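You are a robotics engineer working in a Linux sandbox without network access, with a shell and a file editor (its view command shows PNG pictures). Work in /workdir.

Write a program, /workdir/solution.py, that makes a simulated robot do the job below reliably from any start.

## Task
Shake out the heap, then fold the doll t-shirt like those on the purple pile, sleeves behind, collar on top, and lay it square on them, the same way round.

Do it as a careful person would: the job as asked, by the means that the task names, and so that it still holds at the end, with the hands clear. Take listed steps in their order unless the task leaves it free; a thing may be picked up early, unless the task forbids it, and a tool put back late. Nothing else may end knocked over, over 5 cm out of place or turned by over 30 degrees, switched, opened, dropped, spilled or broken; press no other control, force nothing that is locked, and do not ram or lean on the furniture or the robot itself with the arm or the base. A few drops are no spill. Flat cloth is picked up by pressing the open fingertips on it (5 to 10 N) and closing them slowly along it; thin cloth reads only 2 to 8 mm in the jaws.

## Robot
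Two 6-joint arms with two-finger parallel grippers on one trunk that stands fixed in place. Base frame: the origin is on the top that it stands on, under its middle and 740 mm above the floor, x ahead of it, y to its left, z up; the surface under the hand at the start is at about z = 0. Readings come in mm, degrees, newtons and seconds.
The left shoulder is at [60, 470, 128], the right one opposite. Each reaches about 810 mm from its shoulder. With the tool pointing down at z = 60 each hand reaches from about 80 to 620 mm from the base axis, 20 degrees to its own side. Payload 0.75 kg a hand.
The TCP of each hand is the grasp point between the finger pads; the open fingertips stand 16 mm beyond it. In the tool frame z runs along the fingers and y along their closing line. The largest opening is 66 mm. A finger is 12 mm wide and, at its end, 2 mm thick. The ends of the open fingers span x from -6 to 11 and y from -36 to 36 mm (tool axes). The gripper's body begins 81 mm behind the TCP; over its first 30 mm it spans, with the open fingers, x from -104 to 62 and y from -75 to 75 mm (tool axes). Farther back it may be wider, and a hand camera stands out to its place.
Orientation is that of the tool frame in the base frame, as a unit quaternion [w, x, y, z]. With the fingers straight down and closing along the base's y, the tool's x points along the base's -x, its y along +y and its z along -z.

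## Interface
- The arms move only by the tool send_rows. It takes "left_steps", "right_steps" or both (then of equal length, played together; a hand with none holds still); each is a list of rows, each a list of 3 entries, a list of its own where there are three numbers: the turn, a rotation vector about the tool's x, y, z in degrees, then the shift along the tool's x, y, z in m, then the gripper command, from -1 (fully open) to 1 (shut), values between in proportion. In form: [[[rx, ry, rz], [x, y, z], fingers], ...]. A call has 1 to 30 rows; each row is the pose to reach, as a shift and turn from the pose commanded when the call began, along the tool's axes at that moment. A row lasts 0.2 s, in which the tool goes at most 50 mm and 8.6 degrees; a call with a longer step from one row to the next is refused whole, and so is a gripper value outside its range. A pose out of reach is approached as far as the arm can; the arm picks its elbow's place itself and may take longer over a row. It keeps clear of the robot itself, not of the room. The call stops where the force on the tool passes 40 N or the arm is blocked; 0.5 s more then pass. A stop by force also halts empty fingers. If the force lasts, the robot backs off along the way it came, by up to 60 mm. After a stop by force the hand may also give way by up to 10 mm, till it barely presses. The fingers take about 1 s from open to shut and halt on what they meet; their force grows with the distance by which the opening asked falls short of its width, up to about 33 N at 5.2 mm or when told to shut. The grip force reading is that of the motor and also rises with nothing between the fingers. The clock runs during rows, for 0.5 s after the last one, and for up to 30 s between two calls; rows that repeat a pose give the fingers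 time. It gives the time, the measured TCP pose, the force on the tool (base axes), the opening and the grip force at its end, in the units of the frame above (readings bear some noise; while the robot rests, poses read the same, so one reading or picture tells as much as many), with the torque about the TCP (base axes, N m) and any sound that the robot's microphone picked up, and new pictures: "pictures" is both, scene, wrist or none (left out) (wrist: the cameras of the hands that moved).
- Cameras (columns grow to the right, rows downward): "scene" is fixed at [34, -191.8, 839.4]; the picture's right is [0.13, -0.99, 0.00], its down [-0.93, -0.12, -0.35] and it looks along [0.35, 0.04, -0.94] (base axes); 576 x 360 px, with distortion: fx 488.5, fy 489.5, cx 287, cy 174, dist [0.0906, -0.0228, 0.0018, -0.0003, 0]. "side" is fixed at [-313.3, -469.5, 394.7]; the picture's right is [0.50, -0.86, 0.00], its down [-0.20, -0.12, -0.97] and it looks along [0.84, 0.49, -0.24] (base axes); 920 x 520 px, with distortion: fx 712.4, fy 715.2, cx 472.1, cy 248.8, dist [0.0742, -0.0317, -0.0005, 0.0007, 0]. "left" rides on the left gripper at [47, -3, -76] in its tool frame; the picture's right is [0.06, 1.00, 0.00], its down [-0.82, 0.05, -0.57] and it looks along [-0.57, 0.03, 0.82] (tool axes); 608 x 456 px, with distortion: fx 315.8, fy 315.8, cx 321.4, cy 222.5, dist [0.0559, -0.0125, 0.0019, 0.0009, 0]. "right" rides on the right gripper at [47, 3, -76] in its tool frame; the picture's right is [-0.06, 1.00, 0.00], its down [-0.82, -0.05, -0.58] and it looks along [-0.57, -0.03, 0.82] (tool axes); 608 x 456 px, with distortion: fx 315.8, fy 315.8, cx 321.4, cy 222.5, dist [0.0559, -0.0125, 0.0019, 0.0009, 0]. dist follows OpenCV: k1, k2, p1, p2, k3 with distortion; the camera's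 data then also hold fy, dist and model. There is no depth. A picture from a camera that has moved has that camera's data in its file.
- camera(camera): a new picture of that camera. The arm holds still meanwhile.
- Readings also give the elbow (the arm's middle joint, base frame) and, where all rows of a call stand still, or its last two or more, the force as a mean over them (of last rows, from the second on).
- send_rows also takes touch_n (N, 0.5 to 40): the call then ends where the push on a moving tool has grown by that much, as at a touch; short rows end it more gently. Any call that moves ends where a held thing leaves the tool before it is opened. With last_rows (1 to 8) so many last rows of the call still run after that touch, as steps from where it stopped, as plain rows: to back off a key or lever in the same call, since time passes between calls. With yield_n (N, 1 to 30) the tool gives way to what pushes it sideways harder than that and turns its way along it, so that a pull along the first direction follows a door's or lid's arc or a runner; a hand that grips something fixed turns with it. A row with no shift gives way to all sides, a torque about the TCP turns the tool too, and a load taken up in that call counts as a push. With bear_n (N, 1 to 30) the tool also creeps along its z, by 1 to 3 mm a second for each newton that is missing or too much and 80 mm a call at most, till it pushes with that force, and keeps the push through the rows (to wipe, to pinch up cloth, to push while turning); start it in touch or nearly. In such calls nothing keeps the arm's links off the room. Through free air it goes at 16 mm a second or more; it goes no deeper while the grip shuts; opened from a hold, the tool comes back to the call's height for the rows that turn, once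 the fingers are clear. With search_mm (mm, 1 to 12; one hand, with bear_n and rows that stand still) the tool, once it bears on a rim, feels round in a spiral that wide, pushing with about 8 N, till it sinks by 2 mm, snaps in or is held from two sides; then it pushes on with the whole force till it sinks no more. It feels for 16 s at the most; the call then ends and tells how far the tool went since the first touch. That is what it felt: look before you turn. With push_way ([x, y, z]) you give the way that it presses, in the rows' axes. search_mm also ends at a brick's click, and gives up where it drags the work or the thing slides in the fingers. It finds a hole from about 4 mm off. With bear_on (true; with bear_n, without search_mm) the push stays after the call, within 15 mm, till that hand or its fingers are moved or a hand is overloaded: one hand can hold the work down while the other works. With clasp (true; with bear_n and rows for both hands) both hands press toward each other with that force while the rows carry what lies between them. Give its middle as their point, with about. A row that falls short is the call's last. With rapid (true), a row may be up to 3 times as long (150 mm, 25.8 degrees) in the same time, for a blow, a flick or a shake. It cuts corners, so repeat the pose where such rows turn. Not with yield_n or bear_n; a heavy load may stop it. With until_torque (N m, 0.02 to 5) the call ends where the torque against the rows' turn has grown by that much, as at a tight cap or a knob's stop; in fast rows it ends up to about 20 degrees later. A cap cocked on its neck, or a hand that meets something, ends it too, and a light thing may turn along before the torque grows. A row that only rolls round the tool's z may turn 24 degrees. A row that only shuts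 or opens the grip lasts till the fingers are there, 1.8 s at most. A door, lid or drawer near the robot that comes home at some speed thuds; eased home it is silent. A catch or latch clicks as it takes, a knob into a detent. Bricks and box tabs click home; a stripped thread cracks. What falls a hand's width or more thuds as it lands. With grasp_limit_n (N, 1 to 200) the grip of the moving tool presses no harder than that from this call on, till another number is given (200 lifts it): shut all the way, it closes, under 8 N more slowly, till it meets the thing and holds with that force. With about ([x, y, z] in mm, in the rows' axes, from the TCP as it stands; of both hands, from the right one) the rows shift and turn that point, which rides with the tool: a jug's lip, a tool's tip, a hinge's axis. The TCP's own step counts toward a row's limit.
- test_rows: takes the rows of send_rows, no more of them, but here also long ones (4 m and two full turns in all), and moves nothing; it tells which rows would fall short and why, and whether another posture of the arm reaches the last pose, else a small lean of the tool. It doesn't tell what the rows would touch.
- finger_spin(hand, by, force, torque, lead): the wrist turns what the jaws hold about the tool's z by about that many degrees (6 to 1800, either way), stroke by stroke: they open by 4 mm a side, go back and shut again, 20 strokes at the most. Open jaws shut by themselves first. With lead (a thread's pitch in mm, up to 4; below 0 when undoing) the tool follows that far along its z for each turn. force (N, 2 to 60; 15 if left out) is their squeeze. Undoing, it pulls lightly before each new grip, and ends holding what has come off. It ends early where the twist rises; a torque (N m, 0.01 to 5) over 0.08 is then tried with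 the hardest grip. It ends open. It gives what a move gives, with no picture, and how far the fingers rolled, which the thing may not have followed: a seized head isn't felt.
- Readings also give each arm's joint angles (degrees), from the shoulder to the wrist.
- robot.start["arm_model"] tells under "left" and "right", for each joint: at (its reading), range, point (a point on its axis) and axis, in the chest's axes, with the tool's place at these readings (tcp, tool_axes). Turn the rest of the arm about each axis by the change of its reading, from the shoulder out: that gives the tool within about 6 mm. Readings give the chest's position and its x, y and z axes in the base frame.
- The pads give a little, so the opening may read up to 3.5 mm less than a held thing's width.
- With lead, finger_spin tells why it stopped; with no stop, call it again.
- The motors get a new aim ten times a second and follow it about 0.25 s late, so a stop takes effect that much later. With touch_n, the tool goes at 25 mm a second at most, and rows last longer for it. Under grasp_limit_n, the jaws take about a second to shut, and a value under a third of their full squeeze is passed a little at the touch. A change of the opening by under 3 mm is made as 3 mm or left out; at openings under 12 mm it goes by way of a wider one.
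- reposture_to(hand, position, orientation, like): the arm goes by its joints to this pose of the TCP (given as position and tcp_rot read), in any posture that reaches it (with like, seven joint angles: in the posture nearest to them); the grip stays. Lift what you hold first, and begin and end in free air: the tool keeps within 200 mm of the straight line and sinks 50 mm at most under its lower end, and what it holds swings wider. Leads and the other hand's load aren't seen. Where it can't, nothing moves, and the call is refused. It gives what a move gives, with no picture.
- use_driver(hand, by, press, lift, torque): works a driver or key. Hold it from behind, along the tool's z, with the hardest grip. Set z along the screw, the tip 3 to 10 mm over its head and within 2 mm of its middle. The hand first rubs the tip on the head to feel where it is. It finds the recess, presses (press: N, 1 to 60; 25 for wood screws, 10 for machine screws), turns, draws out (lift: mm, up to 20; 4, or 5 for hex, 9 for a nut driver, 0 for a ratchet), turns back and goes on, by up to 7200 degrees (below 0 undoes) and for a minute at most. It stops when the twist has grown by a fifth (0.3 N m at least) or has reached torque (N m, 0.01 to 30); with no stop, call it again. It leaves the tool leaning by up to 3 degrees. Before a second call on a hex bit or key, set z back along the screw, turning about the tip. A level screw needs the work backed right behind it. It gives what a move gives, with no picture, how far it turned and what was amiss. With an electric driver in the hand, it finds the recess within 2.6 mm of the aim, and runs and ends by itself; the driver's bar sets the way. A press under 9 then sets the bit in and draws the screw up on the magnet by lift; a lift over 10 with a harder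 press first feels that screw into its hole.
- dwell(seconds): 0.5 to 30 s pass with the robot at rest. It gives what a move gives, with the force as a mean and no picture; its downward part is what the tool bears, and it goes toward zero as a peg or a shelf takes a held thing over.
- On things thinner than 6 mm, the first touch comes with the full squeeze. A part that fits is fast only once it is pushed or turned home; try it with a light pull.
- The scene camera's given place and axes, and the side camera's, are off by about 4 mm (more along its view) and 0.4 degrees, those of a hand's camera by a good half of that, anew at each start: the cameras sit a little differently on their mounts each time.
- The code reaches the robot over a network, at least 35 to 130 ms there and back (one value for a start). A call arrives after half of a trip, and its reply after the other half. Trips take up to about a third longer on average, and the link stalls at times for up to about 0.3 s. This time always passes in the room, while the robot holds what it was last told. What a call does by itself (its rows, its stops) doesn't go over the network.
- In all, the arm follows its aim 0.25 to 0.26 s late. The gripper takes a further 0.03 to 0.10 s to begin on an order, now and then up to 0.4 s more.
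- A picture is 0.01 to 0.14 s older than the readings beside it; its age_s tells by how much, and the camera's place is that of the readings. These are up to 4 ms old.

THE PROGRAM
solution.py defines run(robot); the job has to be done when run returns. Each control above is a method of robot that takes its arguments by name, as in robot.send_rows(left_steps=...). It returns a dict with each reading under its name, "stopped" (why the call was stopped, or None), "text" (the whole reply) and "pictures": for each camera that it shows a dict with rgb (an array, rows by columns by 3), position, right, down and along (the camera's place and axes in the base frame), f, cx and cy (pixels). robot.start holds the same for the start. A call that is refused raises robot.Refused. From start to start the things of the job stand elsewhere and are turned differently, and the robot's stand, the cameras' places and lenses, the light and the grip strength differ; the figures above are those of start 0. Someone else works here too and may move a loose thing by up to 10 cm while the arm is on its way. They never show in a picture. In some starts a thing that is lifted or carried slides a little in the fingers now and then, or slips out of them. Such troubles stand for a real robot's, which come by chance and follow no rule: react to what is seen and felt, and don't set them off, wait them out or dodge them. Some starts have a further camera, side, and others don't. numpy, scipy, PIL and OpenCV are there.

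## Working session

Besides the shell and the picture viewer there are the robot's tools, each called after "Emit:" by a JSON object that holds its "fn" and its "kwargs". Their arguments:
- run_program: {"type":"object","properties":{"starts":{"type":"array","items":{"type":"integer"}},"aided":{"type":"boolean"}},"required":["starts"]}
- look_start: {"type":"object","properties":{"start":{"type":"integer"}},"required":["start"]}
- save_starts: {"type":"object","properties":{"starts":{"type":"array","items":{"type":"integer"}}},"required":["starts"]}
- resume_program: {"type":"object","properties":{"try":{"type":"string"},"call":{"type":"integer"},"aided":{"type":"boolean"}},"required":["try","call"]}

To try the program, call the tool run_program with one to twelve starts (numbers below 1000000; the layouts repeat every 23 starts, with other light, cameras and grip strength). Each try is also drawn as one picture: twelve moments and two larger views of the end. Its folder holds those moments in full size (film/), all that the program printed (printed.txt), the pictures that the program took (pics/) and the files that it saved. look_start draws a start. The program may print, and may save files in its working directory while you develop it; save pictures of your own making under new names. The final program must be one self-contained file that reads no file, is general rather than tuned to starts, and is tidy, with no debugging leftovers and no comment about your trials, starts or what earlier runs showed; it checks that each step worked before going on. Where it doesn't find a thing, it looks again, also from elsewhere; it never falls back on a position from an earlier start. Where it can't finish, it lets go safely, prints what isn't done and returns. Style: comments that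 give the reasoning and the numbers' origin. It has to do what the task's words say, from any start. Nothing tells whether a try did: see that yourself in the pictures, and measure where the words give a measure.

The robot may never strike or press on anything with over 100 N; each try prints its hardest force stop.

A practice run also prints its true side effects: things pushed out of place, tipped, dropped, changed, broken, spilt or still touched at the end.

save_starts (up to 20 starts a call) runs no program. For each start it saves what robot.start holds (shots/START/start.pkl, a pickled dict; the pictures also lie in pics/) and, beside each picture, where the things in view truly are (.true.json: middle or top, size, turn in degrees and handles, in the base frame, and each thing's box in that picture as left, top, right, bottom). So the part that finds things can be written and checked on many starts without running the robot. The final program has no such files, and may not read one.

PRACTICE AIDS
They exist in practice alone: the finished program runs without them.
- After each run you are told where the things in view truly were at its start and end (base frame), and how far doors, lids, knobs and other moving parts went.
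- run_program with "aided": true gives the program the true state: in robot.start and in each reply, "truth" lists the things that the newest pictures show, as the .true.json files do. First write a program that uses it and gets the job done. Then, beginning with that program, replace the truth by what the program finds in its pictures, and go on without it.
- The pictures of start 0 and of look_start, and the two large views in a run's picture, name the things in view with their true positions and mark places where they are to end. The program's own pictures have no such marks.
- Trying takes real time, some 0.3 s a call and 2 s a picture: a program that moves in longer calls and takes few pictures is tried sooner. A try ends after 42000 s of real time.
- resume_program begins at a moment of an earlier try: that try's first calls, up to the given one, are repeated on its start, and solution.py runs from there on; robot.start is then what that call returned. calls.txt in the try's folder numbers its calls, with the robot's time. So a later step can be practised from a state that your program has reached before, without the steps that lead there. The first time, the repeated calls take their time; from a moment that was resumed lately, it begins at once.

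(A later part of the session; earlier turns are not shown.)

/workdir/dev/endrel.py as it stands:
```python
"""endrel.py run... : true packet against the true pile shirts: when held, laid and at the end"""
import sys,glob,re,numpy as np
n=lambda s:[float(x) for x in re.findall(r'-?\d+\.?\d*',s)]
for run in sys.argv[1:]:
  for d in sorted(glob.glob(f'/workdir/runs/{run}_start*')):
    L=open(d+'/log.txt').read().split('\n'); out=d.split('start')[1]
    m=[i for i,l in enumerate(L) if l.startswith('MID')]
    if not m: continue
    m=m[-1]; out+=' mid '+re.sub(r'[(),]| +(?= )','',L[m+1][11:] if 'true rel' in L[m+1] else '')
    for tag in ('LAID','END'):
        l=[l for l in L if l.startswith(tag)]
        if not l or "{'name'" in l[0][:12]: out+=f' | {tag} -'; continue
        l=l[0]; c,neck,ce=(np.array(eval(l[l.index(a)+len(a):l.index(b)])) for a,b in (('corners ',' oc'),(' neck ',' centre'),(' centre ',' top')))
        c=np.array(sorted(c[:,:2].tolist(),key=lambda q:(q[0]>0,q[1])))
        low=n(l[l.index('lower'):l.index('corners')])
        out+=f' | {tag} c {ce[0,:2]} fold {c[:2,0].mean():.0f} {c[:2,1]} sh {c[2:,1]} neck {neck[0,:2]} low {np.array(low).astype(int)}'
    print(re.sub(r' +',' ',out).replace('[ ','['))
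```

Emit:
{"fn": "run_program", "kwargs": {"starts": [252,241,134,159,153,15,228,205,222,255,256,240], "aided": true}}

```text
start 252: the program ran to its end; ended at 307 s after 157 calls; force stops 0; side effects: none; picture: runs/047_start252/film.png
truly, at the start (base frame, mm): purple doll t-shirt middle [342.0, -105.0, 21.0], its own corners (two of the hem, then the upper outer ends) [[256.0, -156.0, 2.0], [309.0, -160.0, 21.0], [400.0, -213.0, 3.0], [342.0, -5.0, 1.0]], the middle of its top edge [412.0, -164.0, 8.0], 26% lying open; scrap tray middle [235.0, 200.0, 11.0], turned -86.0 degrees; folded doll t-shirt middle [307.0, -406.0, 30.0], turned -66.0 degrees; folded doll t-shirt middle [313.0, -394.0, 10.0], turned -69.0 degrees
truly, at the end (base frame, mm): purple doll t-shirt middle [288.0, -413.0, 51.0], its own corners (two of the hem, then the upper outer ends) [[328.0, -328.0, 48.0], [368.0, -459.0, 43.0], [324.0, -413.0, 56.0], [326.0, -405.0, 46.0]], the middle of its top edge [376.0, -369.0, 42.0], 32% lying open; scrap tray middle [235.0, 200.0, 11.0], turned -86.0 degrees; leaflet middle [589.0, 335.0, 133.0], turned -90.0 degrees; folded doll t-shirt middle [294.0, -398.0, 30.0], turned -69.0 degrees; folded doll t-shirt middle [294.0, -404.0, 10.0], turned -70.0 degrees
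The shirt lies folded on the pile.

start 241: the program ran to its end; ended at 387 s after 219 calls; force stops 0; side effects: none; picture: runs/047_start241/film.png
truly, at the start (base frame, mm): purple doll t-shirt middle [390.0, -195.0, 21.0], its own corners (two of the hem, then the upper outer ends) [[303.0, -243.0, 2.0], [355.0, -250.0, 21.0], [445.0, -305.0, 3.0], [393.0, -95.0, 1.0]], the middle of its top edge [459.0, -256.0, 8.0], 26% lying open; blue eye middle [364.0, 353.0, 64.0], turned -90.0 degrees; eye clamp middle [351.0, 335.0, 58.0], turned -90.0 degrees; blue eye middle [364.0, 317.0, 64.0], turned -90.0 degrees; folded doll t-shirt middle [390.0, -464.0, 30.0], turned -111.0 degrees; folded doll t-shirt middle [398.0, -469.0, 10.0], turned -114.0 degrees; leaflet middle [639.0, 335.0, 133.0], turned -90.0 degrees; scrap tray middle [285.0, 200.0, 11.0], turned -86.0 degrees
truly, at the end (base frame, mm): purple doll t-shirt middle [399.0, -441.0, 52.0], its own corners (two of the hem, then the upper outer ends) [[475.0, -446.0, 51.0], [444.0, -505.0, 46.0], [400.0, -480.0, 57.0], [433.0, -458.0, 45.0]], the middle of its top edge [478.0, -491.0, 41.0], 29% lying open; blue eye middle [364.0, 353.0, 64.0], turned -90.0 degrees; blue eye middle [364.0, 317.0, 64.0], turned -90.0 degrees; scrap tray middle [285.0, 200.0, 11.0], turned -86.0 degrees; folded doll t-shirt middle [404.0, -438.0, 30.0], turned -121.0 degrees; leaflet middle [639.0, 335.0, 133.0], turned -90.0 degrees; folded doll t-shirt middle [400.0, -450.0, 10.0], turned -108.0 degrees
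The shirt lies folded on the pile.

start 134: the program ran to its end; ended at 250 s after 125 calls; force stops 0; side effects: none; picture: runs/047_start134/film.png
truly, at the start (base frame, mm): purple doll t-shirt middle [358.0, -210.0, 21.0], its own corners (two of the hem, then the upper outer ends) [[308.0, -297.0, 2.0], [356.0, -275.0, 21.0], [462.0, -276.0, 3.0], [309.0, -123.0, 1.0]], the middle of its top edge [448.0, -227.0, 8.0], 27% lying open; blue eye middle [314.0, 353.0, 64.0], turned -90.0 degrees; blue eye middle [314.0, 317.0, 64.0], turned -90.0 degrees; leaflet middle [589.0, 335.0, 133.0], turned -90.0 degrees; scrap tray middle [235.0, 200.0, 11.0], turned -86.0 degrees; folded doll t-shirt middle [444.0, -480.0, 30.0], turned -62.0 degrees; folded doll t-shirt middle [449.0, -470.0, 10.0], turned -65.0 degrees
truly, at the end (base frame, mm): purple doll t-shirt middle [434.0, -481.0, 52.0], its own corners (two of the hem, then the upper outer ends) [[486.0, -429.0, 50.0], [503.0, -490.0, 48.0], [468.0, -466.0, 45.0], [484.0, -491.0, 54.0]], the middle of its top edge [512.0, -433.0, 46.0], 30% lying open; blue eye middle [314.0, 353.0, 64.0], turned -90.0 degrees; blue eye middle [314.0, 317.0, 64.0], turned -90.0 degrees; scrap tray middle [235.0, 200.0, 11.0], turned -86.0 degrees; leaflet middle [589.0, 335.0, 133.0], turned -90.0 degrees; folded doll t-shirt middle [439.0, -468.0, 30.0], turned -68.0 degrees; folded doll t-shirt middle [438.0, -465.0, 10.0], turned -67.0 degrees
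The shirt lies folded on the pile.

start 159: the program ran to its end; ended at 289 s after 158 calls; force stops 0; side effects: none; picture: runs/047_start159/film.png
truly, at the start (base frame, mm): purple doll t-shirt middle [416.0, -178.0, 21.0], its own corners (two of the hem, then the upper outer ends) [[342.0, -246.0, 2.0], [394.0, -240.0, 21.0], [494.0, -273.0, 3.0], [395.0, -81.0, 1.0]], the middle of its top edge [496.0, -222.0, 8.0], 27% lying open; scrap tray middle [285.0, 200.0, 11.0], turned -86.0 degrees; folded doll t-shirt middle [393.0, -377.0, 30.0], turned -109.0 degrees; blue eye middle [364.0, 317.0, 64.0], turned -90.0 degrees; folded doll t-shirt middle [401.0, -383.0, 10.0], turned -112.0 degrees; eye clamp middle [351.0, 335.0, 58.0], turned -90.0 degrees; blue eye middle [364.0, 353.0, 64.0], turned -90.0 degrees
truly, at the end (base frame, mm): purple doll t-shirt middle [369.0, -365.0, 53.0], its own corners (two of the hem, then the upper outer ends) [[446.0, -354.0, 47.0], [422.0, -398.0, 51.0], [392.0, -383.0, 48.0], [397.0, -376.0, 45.0]], the middle of its top edge [455.0, -402.0, 43.0], 30% lying open; blue eye middle [364.0, 353.0, 64.0], turned -90.0 degrees; eye clamp middle [351.0, 335.0, 58.0], turned -90.0 degrees; blue eye middle [364.0, 317.0, 64.0], turned -90.0 degrees; scrap tray middle [285.0, 200.0, 11.0], turned -86.0 degrees; folded doll t-shirt middle [385.0, -364.0, 30.0], turned -109.0 degrees; folded doll t-shirt middle [380.0, -371.0, 10.0], turned -107.0 degrees
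The shirt lies folded on the pile.

start 153: the program ran to its end; ended at 241 s after 129 calls; force stops 0; side effects: none; picture: runs/047_start153/film.png
truly, at the start (base frame, mm): purple doll t-shirt middle [316.0, -135.0, 21.0], its own corners (two of the hem, then the upper outer ends) [[288.0, -232.0, 2.0], [329.0, -199.0, 21.0], [432.0, -175.0, 3.0], [247.0, -63.0, 1.0]], the middle of its top edge [407.0, -130.0, 8.0], 27% lying open; folded doll t-shirt middle [336.0, -401.0, 30.0], turned -83.0 degrees; folded doll t-shirt middle [346.0, -393.0, 10.0], turned -86.0 degrees; scrap tray middle [235.0, 200.0, 11.0], turned -86.0 degrees; blue eye middle [314.0, 317.0, 64.0], turned -90.0 degrees; blue eye middle [314.0, 353.0, 64.0], turned -90.0 degrees
truly, at the end (base frame, mm): purple doll t-shirt middle [324.0, -398.0, 54.0], its own corners (two of the hem, then the upper outer ends) [[391.0, -402.0, 50.0], [391.0, -443.0, 47.0], [346.0, -383.0, 52.0], [367.0, -344.0, 48.0]], the middle of its top edge [415.0, -400.0, 42.0], 27% lying open; blue eye middle [314.0, 353.0, 64.0], turned -90.0 degrees; blue eye middle [314.0, 317.0, 64.0], turned -90.0 degrees; scrap tray middle [235.0, 200.0, 11.0], turned -86.0 degrees; leaflet middle [589.0, 335.0, 133.0], turned -90.0 degrees; folded doll t-shirt middle [337.0, -396.0, 30.0], turned -86.0 degrees; folded doll t-shirt middle [337.0, -396.0, 10.0], turned -86.0 degrees
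The shirt lies folded on the pile.

start 15: the program ran to its end; ended at 253 s after 138 calls; force stops 0; side effects: none; picture: runs/047_start15/film.png
truly, at the start (base frame, mm): purple doll t-shirt middle [316.0, -135.0, 21.0], its own corners (two of the hem, then the upper outer ends) [[288.0, -232.0, 2.0], [329.0, -199.0, 21.0], [432.0, -175.0, 3.0], [247.0, -63.0, 1.0]], the middle of its top edge [407.0, -131.0, 8.0], 27% lying open; folded doll t-shirt middle [336.0, -401.0, 30.0], turned -84.0 degrees; scrap tray middle [235.0, 200.0, 11.0], turned -86.0 degrees; folded doll t-shirt middle [346.0, -393.0, 10.0], turned -86.0 degrees; blue eye middle [314.0, 317.0, 64.0], turned -90.0 degrees; eye clamp middle [301.0, 335.0, 58.0], turned -90.0 degrees; blue eye middle [314.0, 353.0, 64.0], turned -90.0 degrees
truly, at the end (base frame, mm): purple doll t-shirt middle [334.0, -392.0, 54.0], its own corners (two of the hem, then the upper outer ends) [[400.0, -348.0, 48.0], [398.0, -424.0, 44.0], [376.0, -348.0, 49.0], [370.0, -418.0, 55.0]], the middle of its top edge [425.0, -391.0, 42.0], 28% lying open; blue eye middle [314.0, 353.0, 64.0], turned -90.0 degrees; eye clamp middle [301.0, 335.0, 58.0], turned -90.0 degrees; blue eye middle [314.0, 317.0, 64.0], turned -90.0 degrees; scrap tray middle [235.0, 200.0, 11.0], turned -86.0 degrees; leaflet middle [589.0, 335.0, 133.0], turned -90.0 degrees; folded doll t-shirt middle [343.0, -386.0, 30.0], turned -87.0 degrees; folded doll t-shirt middle [342.0, -386.0, 10.0], turned -86.0 degrees
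The shirt lies folded on the pile.

start 228: the program ran to its end; ended at 246 s after 136 calls; force stops 0; side effects: none; picture: runs/047_start228/film.png
truly, at the start (base frame, mm): purple doll t-shirt middle [416.0, -178.0, 21.0], its own corners (two of the hem, then the upper outer ends) [[341.0, -246.0, 2.0], [394.0, -240.0, 21.0], [494.0, -273.0, 3.0], [395.0, -81.0, 1.0]], the middle of its top edge [496.0, -222.0, 8.0], 27% lying open; folded doll t-shirt middle [393.0, -378.0, 30.0], turned -109.0 degrees; folded doll t-shirt middle [401.0, -383.0, 10.0], turned -112.0 degrees; scrap tray middle [285.0, 200.0, 11.0], turned -86.0 degrees; blue eye middle [364.0, 317.0, 64.0], turned -90.0 degrees; leaflet middle [639.0, 335.0, 133.0], turned -90.0 degrees
truly, at the end (base frame, mm): purple doll t-shirt middle [387.0, -374.0, 54.0], its own corners (two of the hem, then the upper outer ends) [[467.0, -377.0, 47.0], [441.0, -423.0, 47.0], [438.0, -354.0, 50.0], [414.0, -409.0, 52.0]], the middle of its top edge [473.0, -398.0, 44.0], 27% lying open; blue eye middle [364.0, 317.0, 64.0], turned -90.0 degrees; scrap tray middle [285.0, 200.0, 11.0], turned -86.0 degrees; leaflet middle [639.0, 335.0, 133.0], turned -90.0 degrees; folded doll t-shirt middle [400.0, -372.0, 30.0], turned -106.0 degrees; folded doll t-shirt middle [395.0, -381.0, 10.0], turned -105.0 degrees
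The shirt lies folded on the pile.

start 205: the program ran to its end; ended at 266 s after 137 calls; force stops 0; side effects: none; picture: runs/047_start205/film.png
truly, at the start (base frame, mm): purple doll t-shirt middle [416.0, -178.0, 21.0], its own corners (two of the hem, then the upper outer ends) [[341.0, -246.0, 2.0], [394.0, -240.0, 21.0], [494.0, -273.0, 3.0], [395.0, -81.0, 1.0]], the middle of its top edge [496.0, -222.0, 8.0], 27% lying open; scrap tray middle [285.0, 200.0, 11.0], turned -86.0 degrees; folded doll t-shirt middle [393.0, -378.0, 30.0], turned -109.0 degrees; folded doll t-shirt middle [401.0, -383.0, 10.0], turned -112.0 degrees
truly, at the end (base frame, mm): purple doll t-shirt middle [381.0, -370.0, 53.0], its own corners (two of the hem, then the upper outer ends) [[449.0, -342.0, 50.0], [428.0, -395.0, 50.0], [417.0, -390.0, 49.0], [433.0, -345.0, 51.0]], the middle of its top edge [464.0, -415.0, 43.0], 30% lying open; scrap tray middle [285.0, 200.0, 11.0], turned -86.0 degrees; leaflet middle [639.0, 335.0, 133.0], turned -90.0 degrees; folded doll t-shirt middle [390.0, -382.0, 30.0], turned -116.0 degrees; folded doll t-shirt middle [382.0, -382.0, 10.0], turned -112.0 degrees
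The shirt lies folded on the pile.

start 222: the program ran to its end; ended at 246 s after 133 calls; force stops 0; side effects: none; picture: runs/047_start222/film.png
truly, at the start (base frame, mm): purple doll t-shirt middle [316.0, -135.0, 21.0], its own corners (two of the hem, then the upper outer ends) [[288.0, -232.0, 2.0], [329.0, -199.0, 21.0], [432.0, -175.0, 3.0], [247.0, -63.0, 1.0]], the middle of its top edge [407.0, -130.0, 8.0], 27% lying open; folded doll t-shirt middle [336.0, -401.0, 30.0], turned -83.0 degrees; blue eye middle [314.0, 353.0, 64.0], turned -90.0 degrees; folded doll t-shirt middle [346.0, -393.0, 10.0], turned -86.0 degrees; blue eye middle [314.0, 317.0, 64.0], turned -90.0 degrees; leaflet middle [589.0, 335.0, 133.0], turned -90.0 degrees; scrap tray middle [235.0, 200.0, 11.0], turned -86.0 degrees
truly, at the end (base frame, mm): purple doll t-shirt middle [329.0, -399.0, 53.0], its own corners (two of the hem, then the upper outer ends) [[379.0, -354.0, 50.0], [386.0, -402.0, 51.0], [366.0, -400.0, 47.0], [367.0, -358.0, 51.0]], the middle of its top edge [423.0, -392.0, 43.0], 30% lying open; blue eye middle [314.0, 353.0, 64.0], turned -90.0 degrees; blue eye middle [314.0, 317.0, 64.0], turned -90.0 degrees; scrap tray middle [235.0, 200.0, 11.0], turned -86.0 degrees; leaflet middle [589.0, 335.0, 133.0], turned -90.0 degrees; folded doll t-shirt middle [339.0, -397.0, 30.0], turned -81.0 degrees; folded doll t-shirt middle [342.0, -392.0, 10.0], turned -82.0 degrees
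The shirt lies folded on the pile.

start 255: the program ran to its end; ended at 249 s after 132 calls; force stops 0; side effects: none; picture: runs/047_start255/film.png
truly, at the start (base frame, mm): purple doll t-shirt middle [373.0, -123.0, 21.0], its own corners (two of the hem, then the upper outer ends) [[324.0, -210.0, 2.0], [371.0, -188.0, 21.0], [477.0, -189.0, 3.0], [323.0, -36.0, 1.0]], the middle of its top edge [463.0, -140.0, 8.0], 27% lying open; folded doll t-shirt middle [263.0, -432.0, 30.0], turned -84.0 degrees; scrap tray middle [235.0, 200.0, 11.0], turned -86.0 degrees; folded doll t-shirt middle [273.0, -425.0, 10.0], turned -86.0 degrees; blue eye middle [314.0, 317.0, 64.0], turned -90.0 degrees; blue eye middle [314.0, 353.0, 64.0], turned -90.0 degrees
truly, at the end (base frame, mm): purple doll t-shirt middle [274.0, -430.0, 52.0], its own corners (two of the hem, then the upper outer ends) [[333.0, -390.0, 49.0], [339.0, -460.0, 47.0], [327.0, -404.0, 49.0], [325.0, -442.0, 53.0]], the middle of its top edge [366.0, -416.0, 42.0], 30% lying open; blue eye middle [314.0, 353.0, 64.0], turned -90.0 degrees; blue eye middle [314.0, 317.0, 64.0], turned -90.0 degrees; scrap tray middle [235.0, 200.0, 11.0], turned -86.0 degrees; leaflet middle [589.0, 335.0, 133.0], turned -90.0 degrees; folded doll t-shirt middle [291.0, -423.0, 30.0], turned -84.0 degrees; folded doll t-shirt middle [292.0, -418.0, 10.0], turned -82.0 degrees
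The shirt lies folded on the pile.

start 256: the program ran to its end; ended at 258 s after 132 calls; force stops 0; side effects: none; picture: runs/047_start256/film.png
truly, at the start (base frame, mm): purple doll t-shirt middle [383.0, -135.0, 21.0], its own corners (two of the hem, then the upper outer ends) [[299.0, -189.0, 2.0], [351.0, -192.0, 21.0], [444.0, -242.0, 3.0], [380.0, -35.0, 1.0]], the middle of its top edge [455.0, -192.0, 8.0], 27% lying open; folded doll t-shirt middle [301.0, -444.0, 30.0], turned -82.0 degrees; folded doll t-shirt middle [310.0, -436.0, 10.0], turned -85.0 degrees; scrap tray middle [235.0, 200.0, 11.0], turned -86.0 degrees
truly, at the end (base frame, mm): purple doll t-shirt middle [303.0, -444.0, 51.0], its own corners (two of the hem, then the upper outer ends) [[369.0, -405.0, 54.0], [350.0, -494.0, 50.0], [364.0, -457.0, 42.0], [342.0, -466.0, 51.0]], the middle of its top edge [400.0, -429.0, 42.0], 32% lying open; blue eye middle [314.0, 317.0, 64.0], turned -90.0 degrees; scrap tray middle [235.0, 200.0, 11.0], turned -86.0 degrees; leaflet middle [589.0, 335.0, 133.0], turned -90.0 degrees; folded doll t-shirt middle [318.0, -437.0, 30.0], turned -84.0 degrees; folded doll t-shirt middle [314.0, -434.0, 10.0], turned -90.0 degrees
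The shirt lies folded on the pile.

start 240: the program ran to its end; ended at 295 s after 157 calls; force stops 0; side effects: none; picture: runs/047_start240/film.png
truly, at the start (base frame, mm): purple doll t-shirt middle [326.0, -125.0, 21.0], its own corners (two of the hem, then the upper outer ends) [[254.0, -195.0, 2.0], [306.0, -187.0, 21.0], [407.0, -218.0, 3.0], [302.0, -28.0, 1.0]], the middle of its top edge [407.0, -166.0, 8.0], 27% lying open; blue eye middle [314.0, 353.0, 64.0], turned -90.0 degrees; blue eye middle [314.0, 317.0, 64.0], turned -90.0 degrees; leaflet middle [589.0, 335.0, 133.0], turned -90.0 degrees; folded doll t-shirt middle [377.0, -479.0, 30.0], turned -112.0 degrees; folded doll t-shirt middle [385.0, -483.0, 10.0], turned -115.0 degrees; scrap tray middle [235.0, 200.0, 11.0], turned -86.0 degrees
truly, at the end (base frame, mm): purple doll t-shirt middle [371.0, -486.0, 53.0], its own corners (two of the hem, then the upper outer ends) [[451.0, -487.0, 45.0], [418.0, -552.0, 48.0], [403.0, -471.0, 58.0], [428.0, -459.0, 50.0]], the middle of its top edge [453.0, -528.0, 43.0], 28% lying open; blue eye middle [314.0, 353.0, 64.0], turned -90.0 degrees; blue eye middle [314.0, 317.0, 64.0], turned -90.0 degrees; scrap tray middle [235.0, 200.0, 11.0], turned -86.0 degrees; leaflet middle [589.0, 335.0, 133.0], turned -90.0 degrees; folded doll t-shirt middle [394.0, -492.0, 30.0], turned -113.0 degrees; folded doll t-shirt middle [387.0, -498.0, 10.0], turned -113.0 degrees
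The shirt lies folded on the pile.
```

```bash
cd /workdir; cp dev/main.py dev/main_047.py; python3 dev/unroll.py 047; python3 dev/hemtrace.py 047 | tail -2; python3 dev/endrel.py 047 | cut -c1-200; for s in 252 241 134 159 153 15 228 205 222 255 256 240; do echo "== $s $(grep -E "^(STEER|OVER|SLID| band|TROUBLE|HALT| fill)" runs/047_start$s/log.txt | cut -c1-42 | tr '\n' '|')"; done; python3 dev/topu.py 047 252,241,134,159,153,15,228,205,222,255,256,240 0.7 6 last
```

```text
047 gap before 31±13 after 67±24 | left 28±18 right -39±19
    134:37>61(12,-49) 15:40>75(37,-37) 153:19>40(-9,-50) 159:22>50(28,-22) 205:27>57(58,2) 222:6>47(29,-18) 228:26>52(15,-37) 240:39>73(29,-43) 241:23>61(16,-45) 252:56>134(59,-75) 255:29>70(32,-38) 256:47>87(25,-62)
[ 66.2  61.8 248.1 144.1  30.6  30.8   4.3   4.3] [ 1.2  0.6 10.3 10.5 13.6 13.1  0.4  0.6]
flap R 52.0 6.2 -0.64 0.46 flap L 56.8 7.6 0.29 -0.14 turn 0.2 4.6
134 mid [[-12 -7 -4] [-0 -9 -0]] | LAID - | END c [-10 -10] fold -86 [-83 60] sh [-81 79] neck [81 5] low [0 3 1]
15 mid [[-3 -5 -3] [4 -7 -0]] | LAID - | END c [-9 -6] fold -83 [-68 63] sh [-80 64] neck [82 -9] low [-1 0 1]
153 mid [[3 1 -0] [11 -5 -0]] | LAID - | END c [-13 -1] fold -86 [-63 63] sh [-82 74] neck [78 -9] low [0 0 0]
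159 mid [[-7 0 0] [3 0 2]] | LAID - | END c [-15 -6] fold -88 [-67 74] sh [-92 69] neck [79 -13] low [-2 -8 2]
205 mid [[-2 0 0] [3 -4 0]] | LAID - | END c [-13 7] fold -88 [-75 63] sh [-69 90] neck [81 3] low [-7 -4 4]
222 mid [[-27 3 -2] [3 -0 -1]] | LAID - | END c [-10 0] fold -89 [-66 64] sh [-89 75] neck [84 -8] low [4 4 -1]
228 mid [[1 3 1] [7 2 1]] | LAID - | END c [-12 -6] fold -90 [-63 62] sh [-84 73] neck [77 -5] low [-2 -10 1]
240 mid [[-8 3 1] [-0 -2 1]] | LAID - | END c [-24 -3] fold -98 [-64 69] sh [-89 65] neck [68 -10] low [-4 -8 0]
241 mid [[4 -2 -2] [8 -3 -2]] | LAID c [-3 -7] fold -82 [-60 66] sh [-95 73] neck [88 -18] low [4 0 -1] | END c [-3 -5] fold -82 [-71 64] sh [-83 81] neck [91 -7] low [3 -12 13]
252 mid [[-8 -0 0] [2 -1 1]] | LAID - | END c [-11 -12] fold -88 [-83 61] sh [-90 79] neck [87 -2] low [-2 -6 -1]
255 mid [[-3 1 -0] [4 1 2]] | LAID - | END c [-18 -5] fold -98 [-74 66] sh [-85 83] neck [75 -1] low [2 5 2]
256 mid [[-19 11 1] [5 11 -1]] | LAID - | END c [-16 -5] fold -98 [-61 71] sh [-100 78] neck [82 -1] low [-4 3 -6]
== 252  fill [434 -70] [ -4 -10] 1.0| fill [427  50] [ 4 10] 1.0| fill [427  46] [4 8] 1.0| fill [454  29] [4 4] 0.9| fill [656  12] [4 4] 0.6| band -72.6 72.6 grips [ 4 40] [ -1 -51] m|STEER [103 -13  -2] 2.0 3.4|OVER -13.7|SLID 5.4|
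== 241  fill [ 161 -203] [-4  8] 1.0| fill [ 160 -186] [-10   8] 1.0| fill [ 160 -188] [-10   8] 1.0| band -66.8 66.8 grips [ 1 39] [ -2 -44] m|STEER [102 -14  -2] 3.1 3.5| fill [ 213 -288] [-2 16] 0.9|OVER -19.4| fill [ 212 -289] [-2 20] 0.9|SLID 0.0|
== 134  band -69.4 69.4 grips [ 2 40] [ -5 -46] m|STEER [96  1  1] 3.5 -0.2|OVER -30.9|SLID 9.7|
== 159  fill [656  12] [ 16 -20] 0.8| fill [656  12] [ -0 -24] 0.8| band -64.9 64.9 grips [ 1 39] [ -2 -47] m|STEER [ 99 -14  -4] 2.2 3.6|OVER -2.2|SLID 7.2|
== 153  fill [656  12] [  2 -20] 0.9| band -64.0 64.0 grips [ 2 36] [ -3 -47] m|STEER [100  -3  -5] 3.3 0.7|OVER -1.9|SLID 2.6|
== 15  fill [ 366 -268] [14  8] 0.9| fill [656  12] [ 12 -30] 0.9| fill [ 400 -231] [14  8] 0.9| band -69.8 69.8 grips [ 2 38] [ -1 -46] m|STEER [100 -33 -10] 3.8 8.0|OVER -3.8|SLID 5.0|
== 228  band -65.4 65.4 grips [10 39] [ -2 -46] m|STEER [99 -1  1] 3.1 0.2|OVER 3.1|SLID 2.5|
== 205  band -66.9 66.9 grips [ 1 38] [ -1 -48] m|STEER [102 -25   0] 4.1 6.4|OVER -14.1|SLID 8.5|
== 222  band -67.1 67.1 grips [ 4 36] [ -3 -47] m|STEER [ 93 -40  -9] 4.8 8.0|OVER -7.1|SLID 30.8|
== 255  fill [656  12] [-18 -14] 0.9| band -72.1 72.1 grips [ 3 45] [ -3 -53] m|STEER [98 -2  4] 2.7 0.5|OVER 0.3|SLID 14.9|
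== 256  fill [656  12] [-6 28] 0.9| band -73.8 73.8 grips [ 4 43] [ -3 -55] m|STEER [87 39  3] 4.6 -8.0|OVER -7.6|SLID 35.3|
== 240  band -66.3 66.3 grips [ 4 37] [ -6 -43] m|STEER [94 -7 -3] 3.4 1.6|OVER 3.6|SLID 7.8|
```

View /workdir/view/a.png

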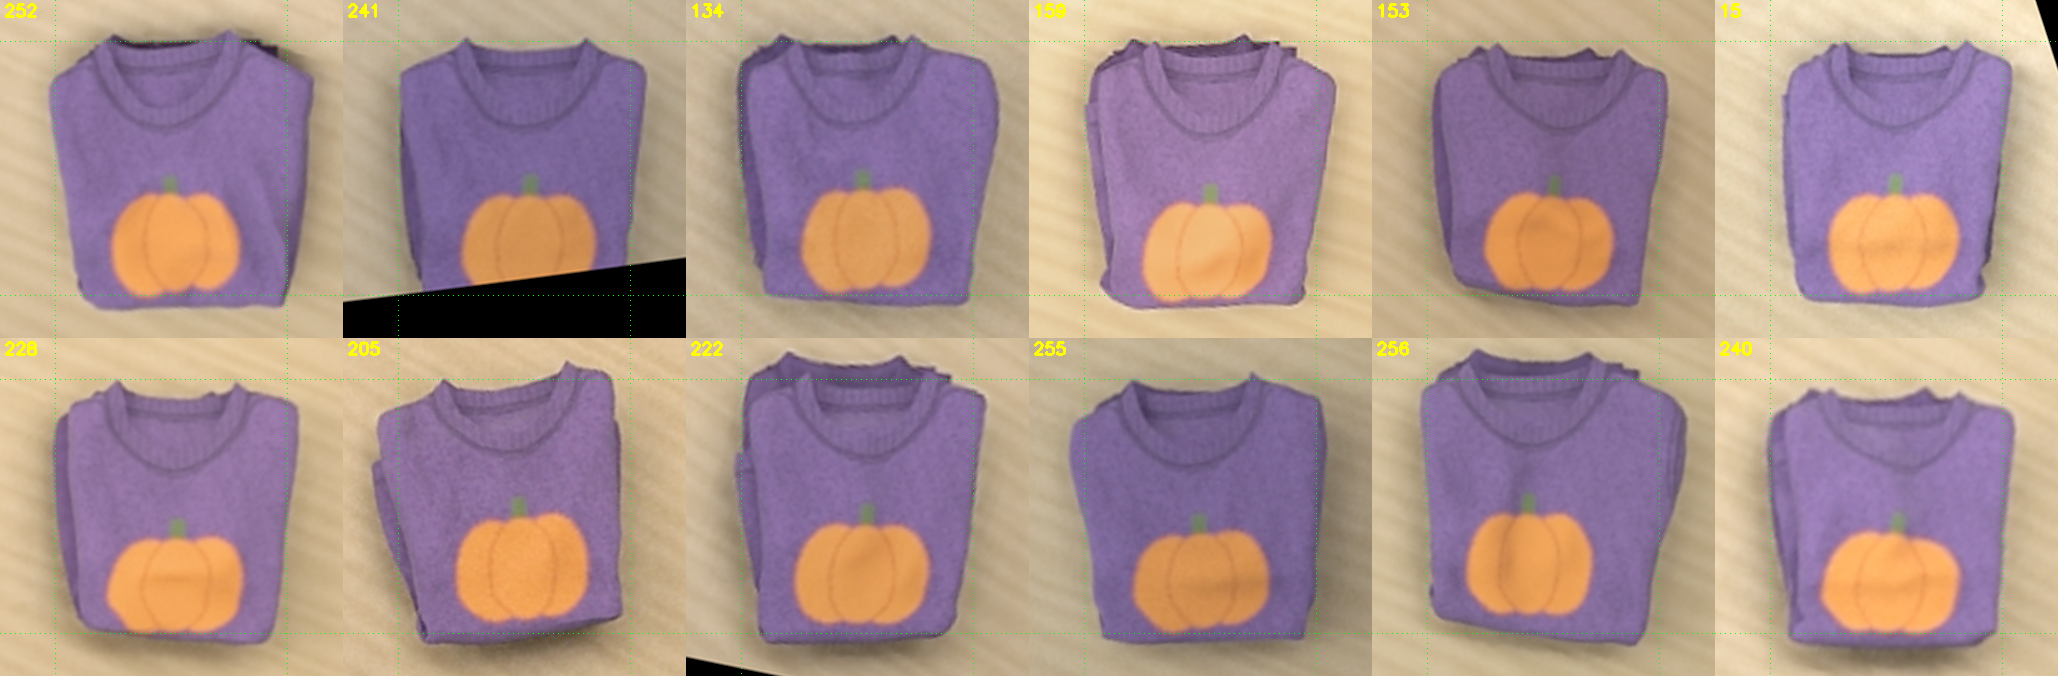

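```bash
cd /workdir; python3 dev/endv.py 047 252,241,134,159,153,15,228,205,222,255,256,240 0.8 6; grep -c TROUBLE runs/047_start*/log.txt | tr '\n' ' '; grep -h "BROUGHT" runs/047_start*/log.txt | tr '\n' ';'; grep -E "TEXT|NEAR|ROOM|STRAIN" runs/047_start*/log.txt | cut -c6-120 | awk '{print $2,$3,$4,$5,$6}' | cut -c1-40 | sed 's/[0-9.-]*//g' | sort | uniq -c
```

```text
runs/047_start134/log.txt:0 runs/047_start15/log.txt:0 runs/047_start153/log.txt:0 runs/047_start159/log.txt:0 runs/047_start205/log.txt:0 runs/047_start222/log.txt:0 runs/047_start228/log.txt:0 runs/047_start240/log.txt:0 runs/047_start241/log.txt:0 runs/047_start252/log.txt:0 runs/047_start255/log.txt:0 runs/047_start256/log.txt:0 BROUGHT 1.0 [ 3 -1  3] 172.8;BROUGHT 1.0 [ 1 10  2] 247.6;BROUGHT 1.0 [ 0  0 -1] 177.5;BROUGHT 1.0 [ 6 13 -2] 249.7;BROUGHT 1.0 [0 0 1] 161.9;BROUGHT 1.0 [-0  3 -1] 239.4;BROUGHT 1.0 [  2 -11  -5] 183.3;BROUGHT 1.0 [-13   7   2] 287.8;BROUGHT 1.0 [ -6 -10  -1] 166.8;BROUGHT 1.0 [ -9 -10  -4] 263.8;BROUGHT 1.0 [-12   1   2] 156.6;BROUGHT 1.0 [ 2 -0  3] 244.8;BROUGHT 1.0 [ 2 -9 -5] 156.2;BROUGHT 1.0 [3 4 4] 244.2;BROUGHT 1.0 [  7 -10  -2] 186.1;BROUGHT 1.0 [13 -8 -0] 293.6;BROUGHT 1.6 [12 -7  6] 232.9;BROUGHT 1.6 [ 4 -0 -1] 385.8;BROUGHT 1.0 [15 -5 -5] 201.4;BROUGHT 1.0 [-11  10  -2] 304.9;BROUGHT 1.0 [ 0 -5 -6] 160.5;BROUGHT 1.0 [1 1 2] 247.5;BROUGHT 1.0 [ 9 -4 -5] 160.3;BROUGHT 1.0 [ 5  1 -1] 256.1;     25 NEAR  [  ]
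      1 STRAIN left  [ 
```

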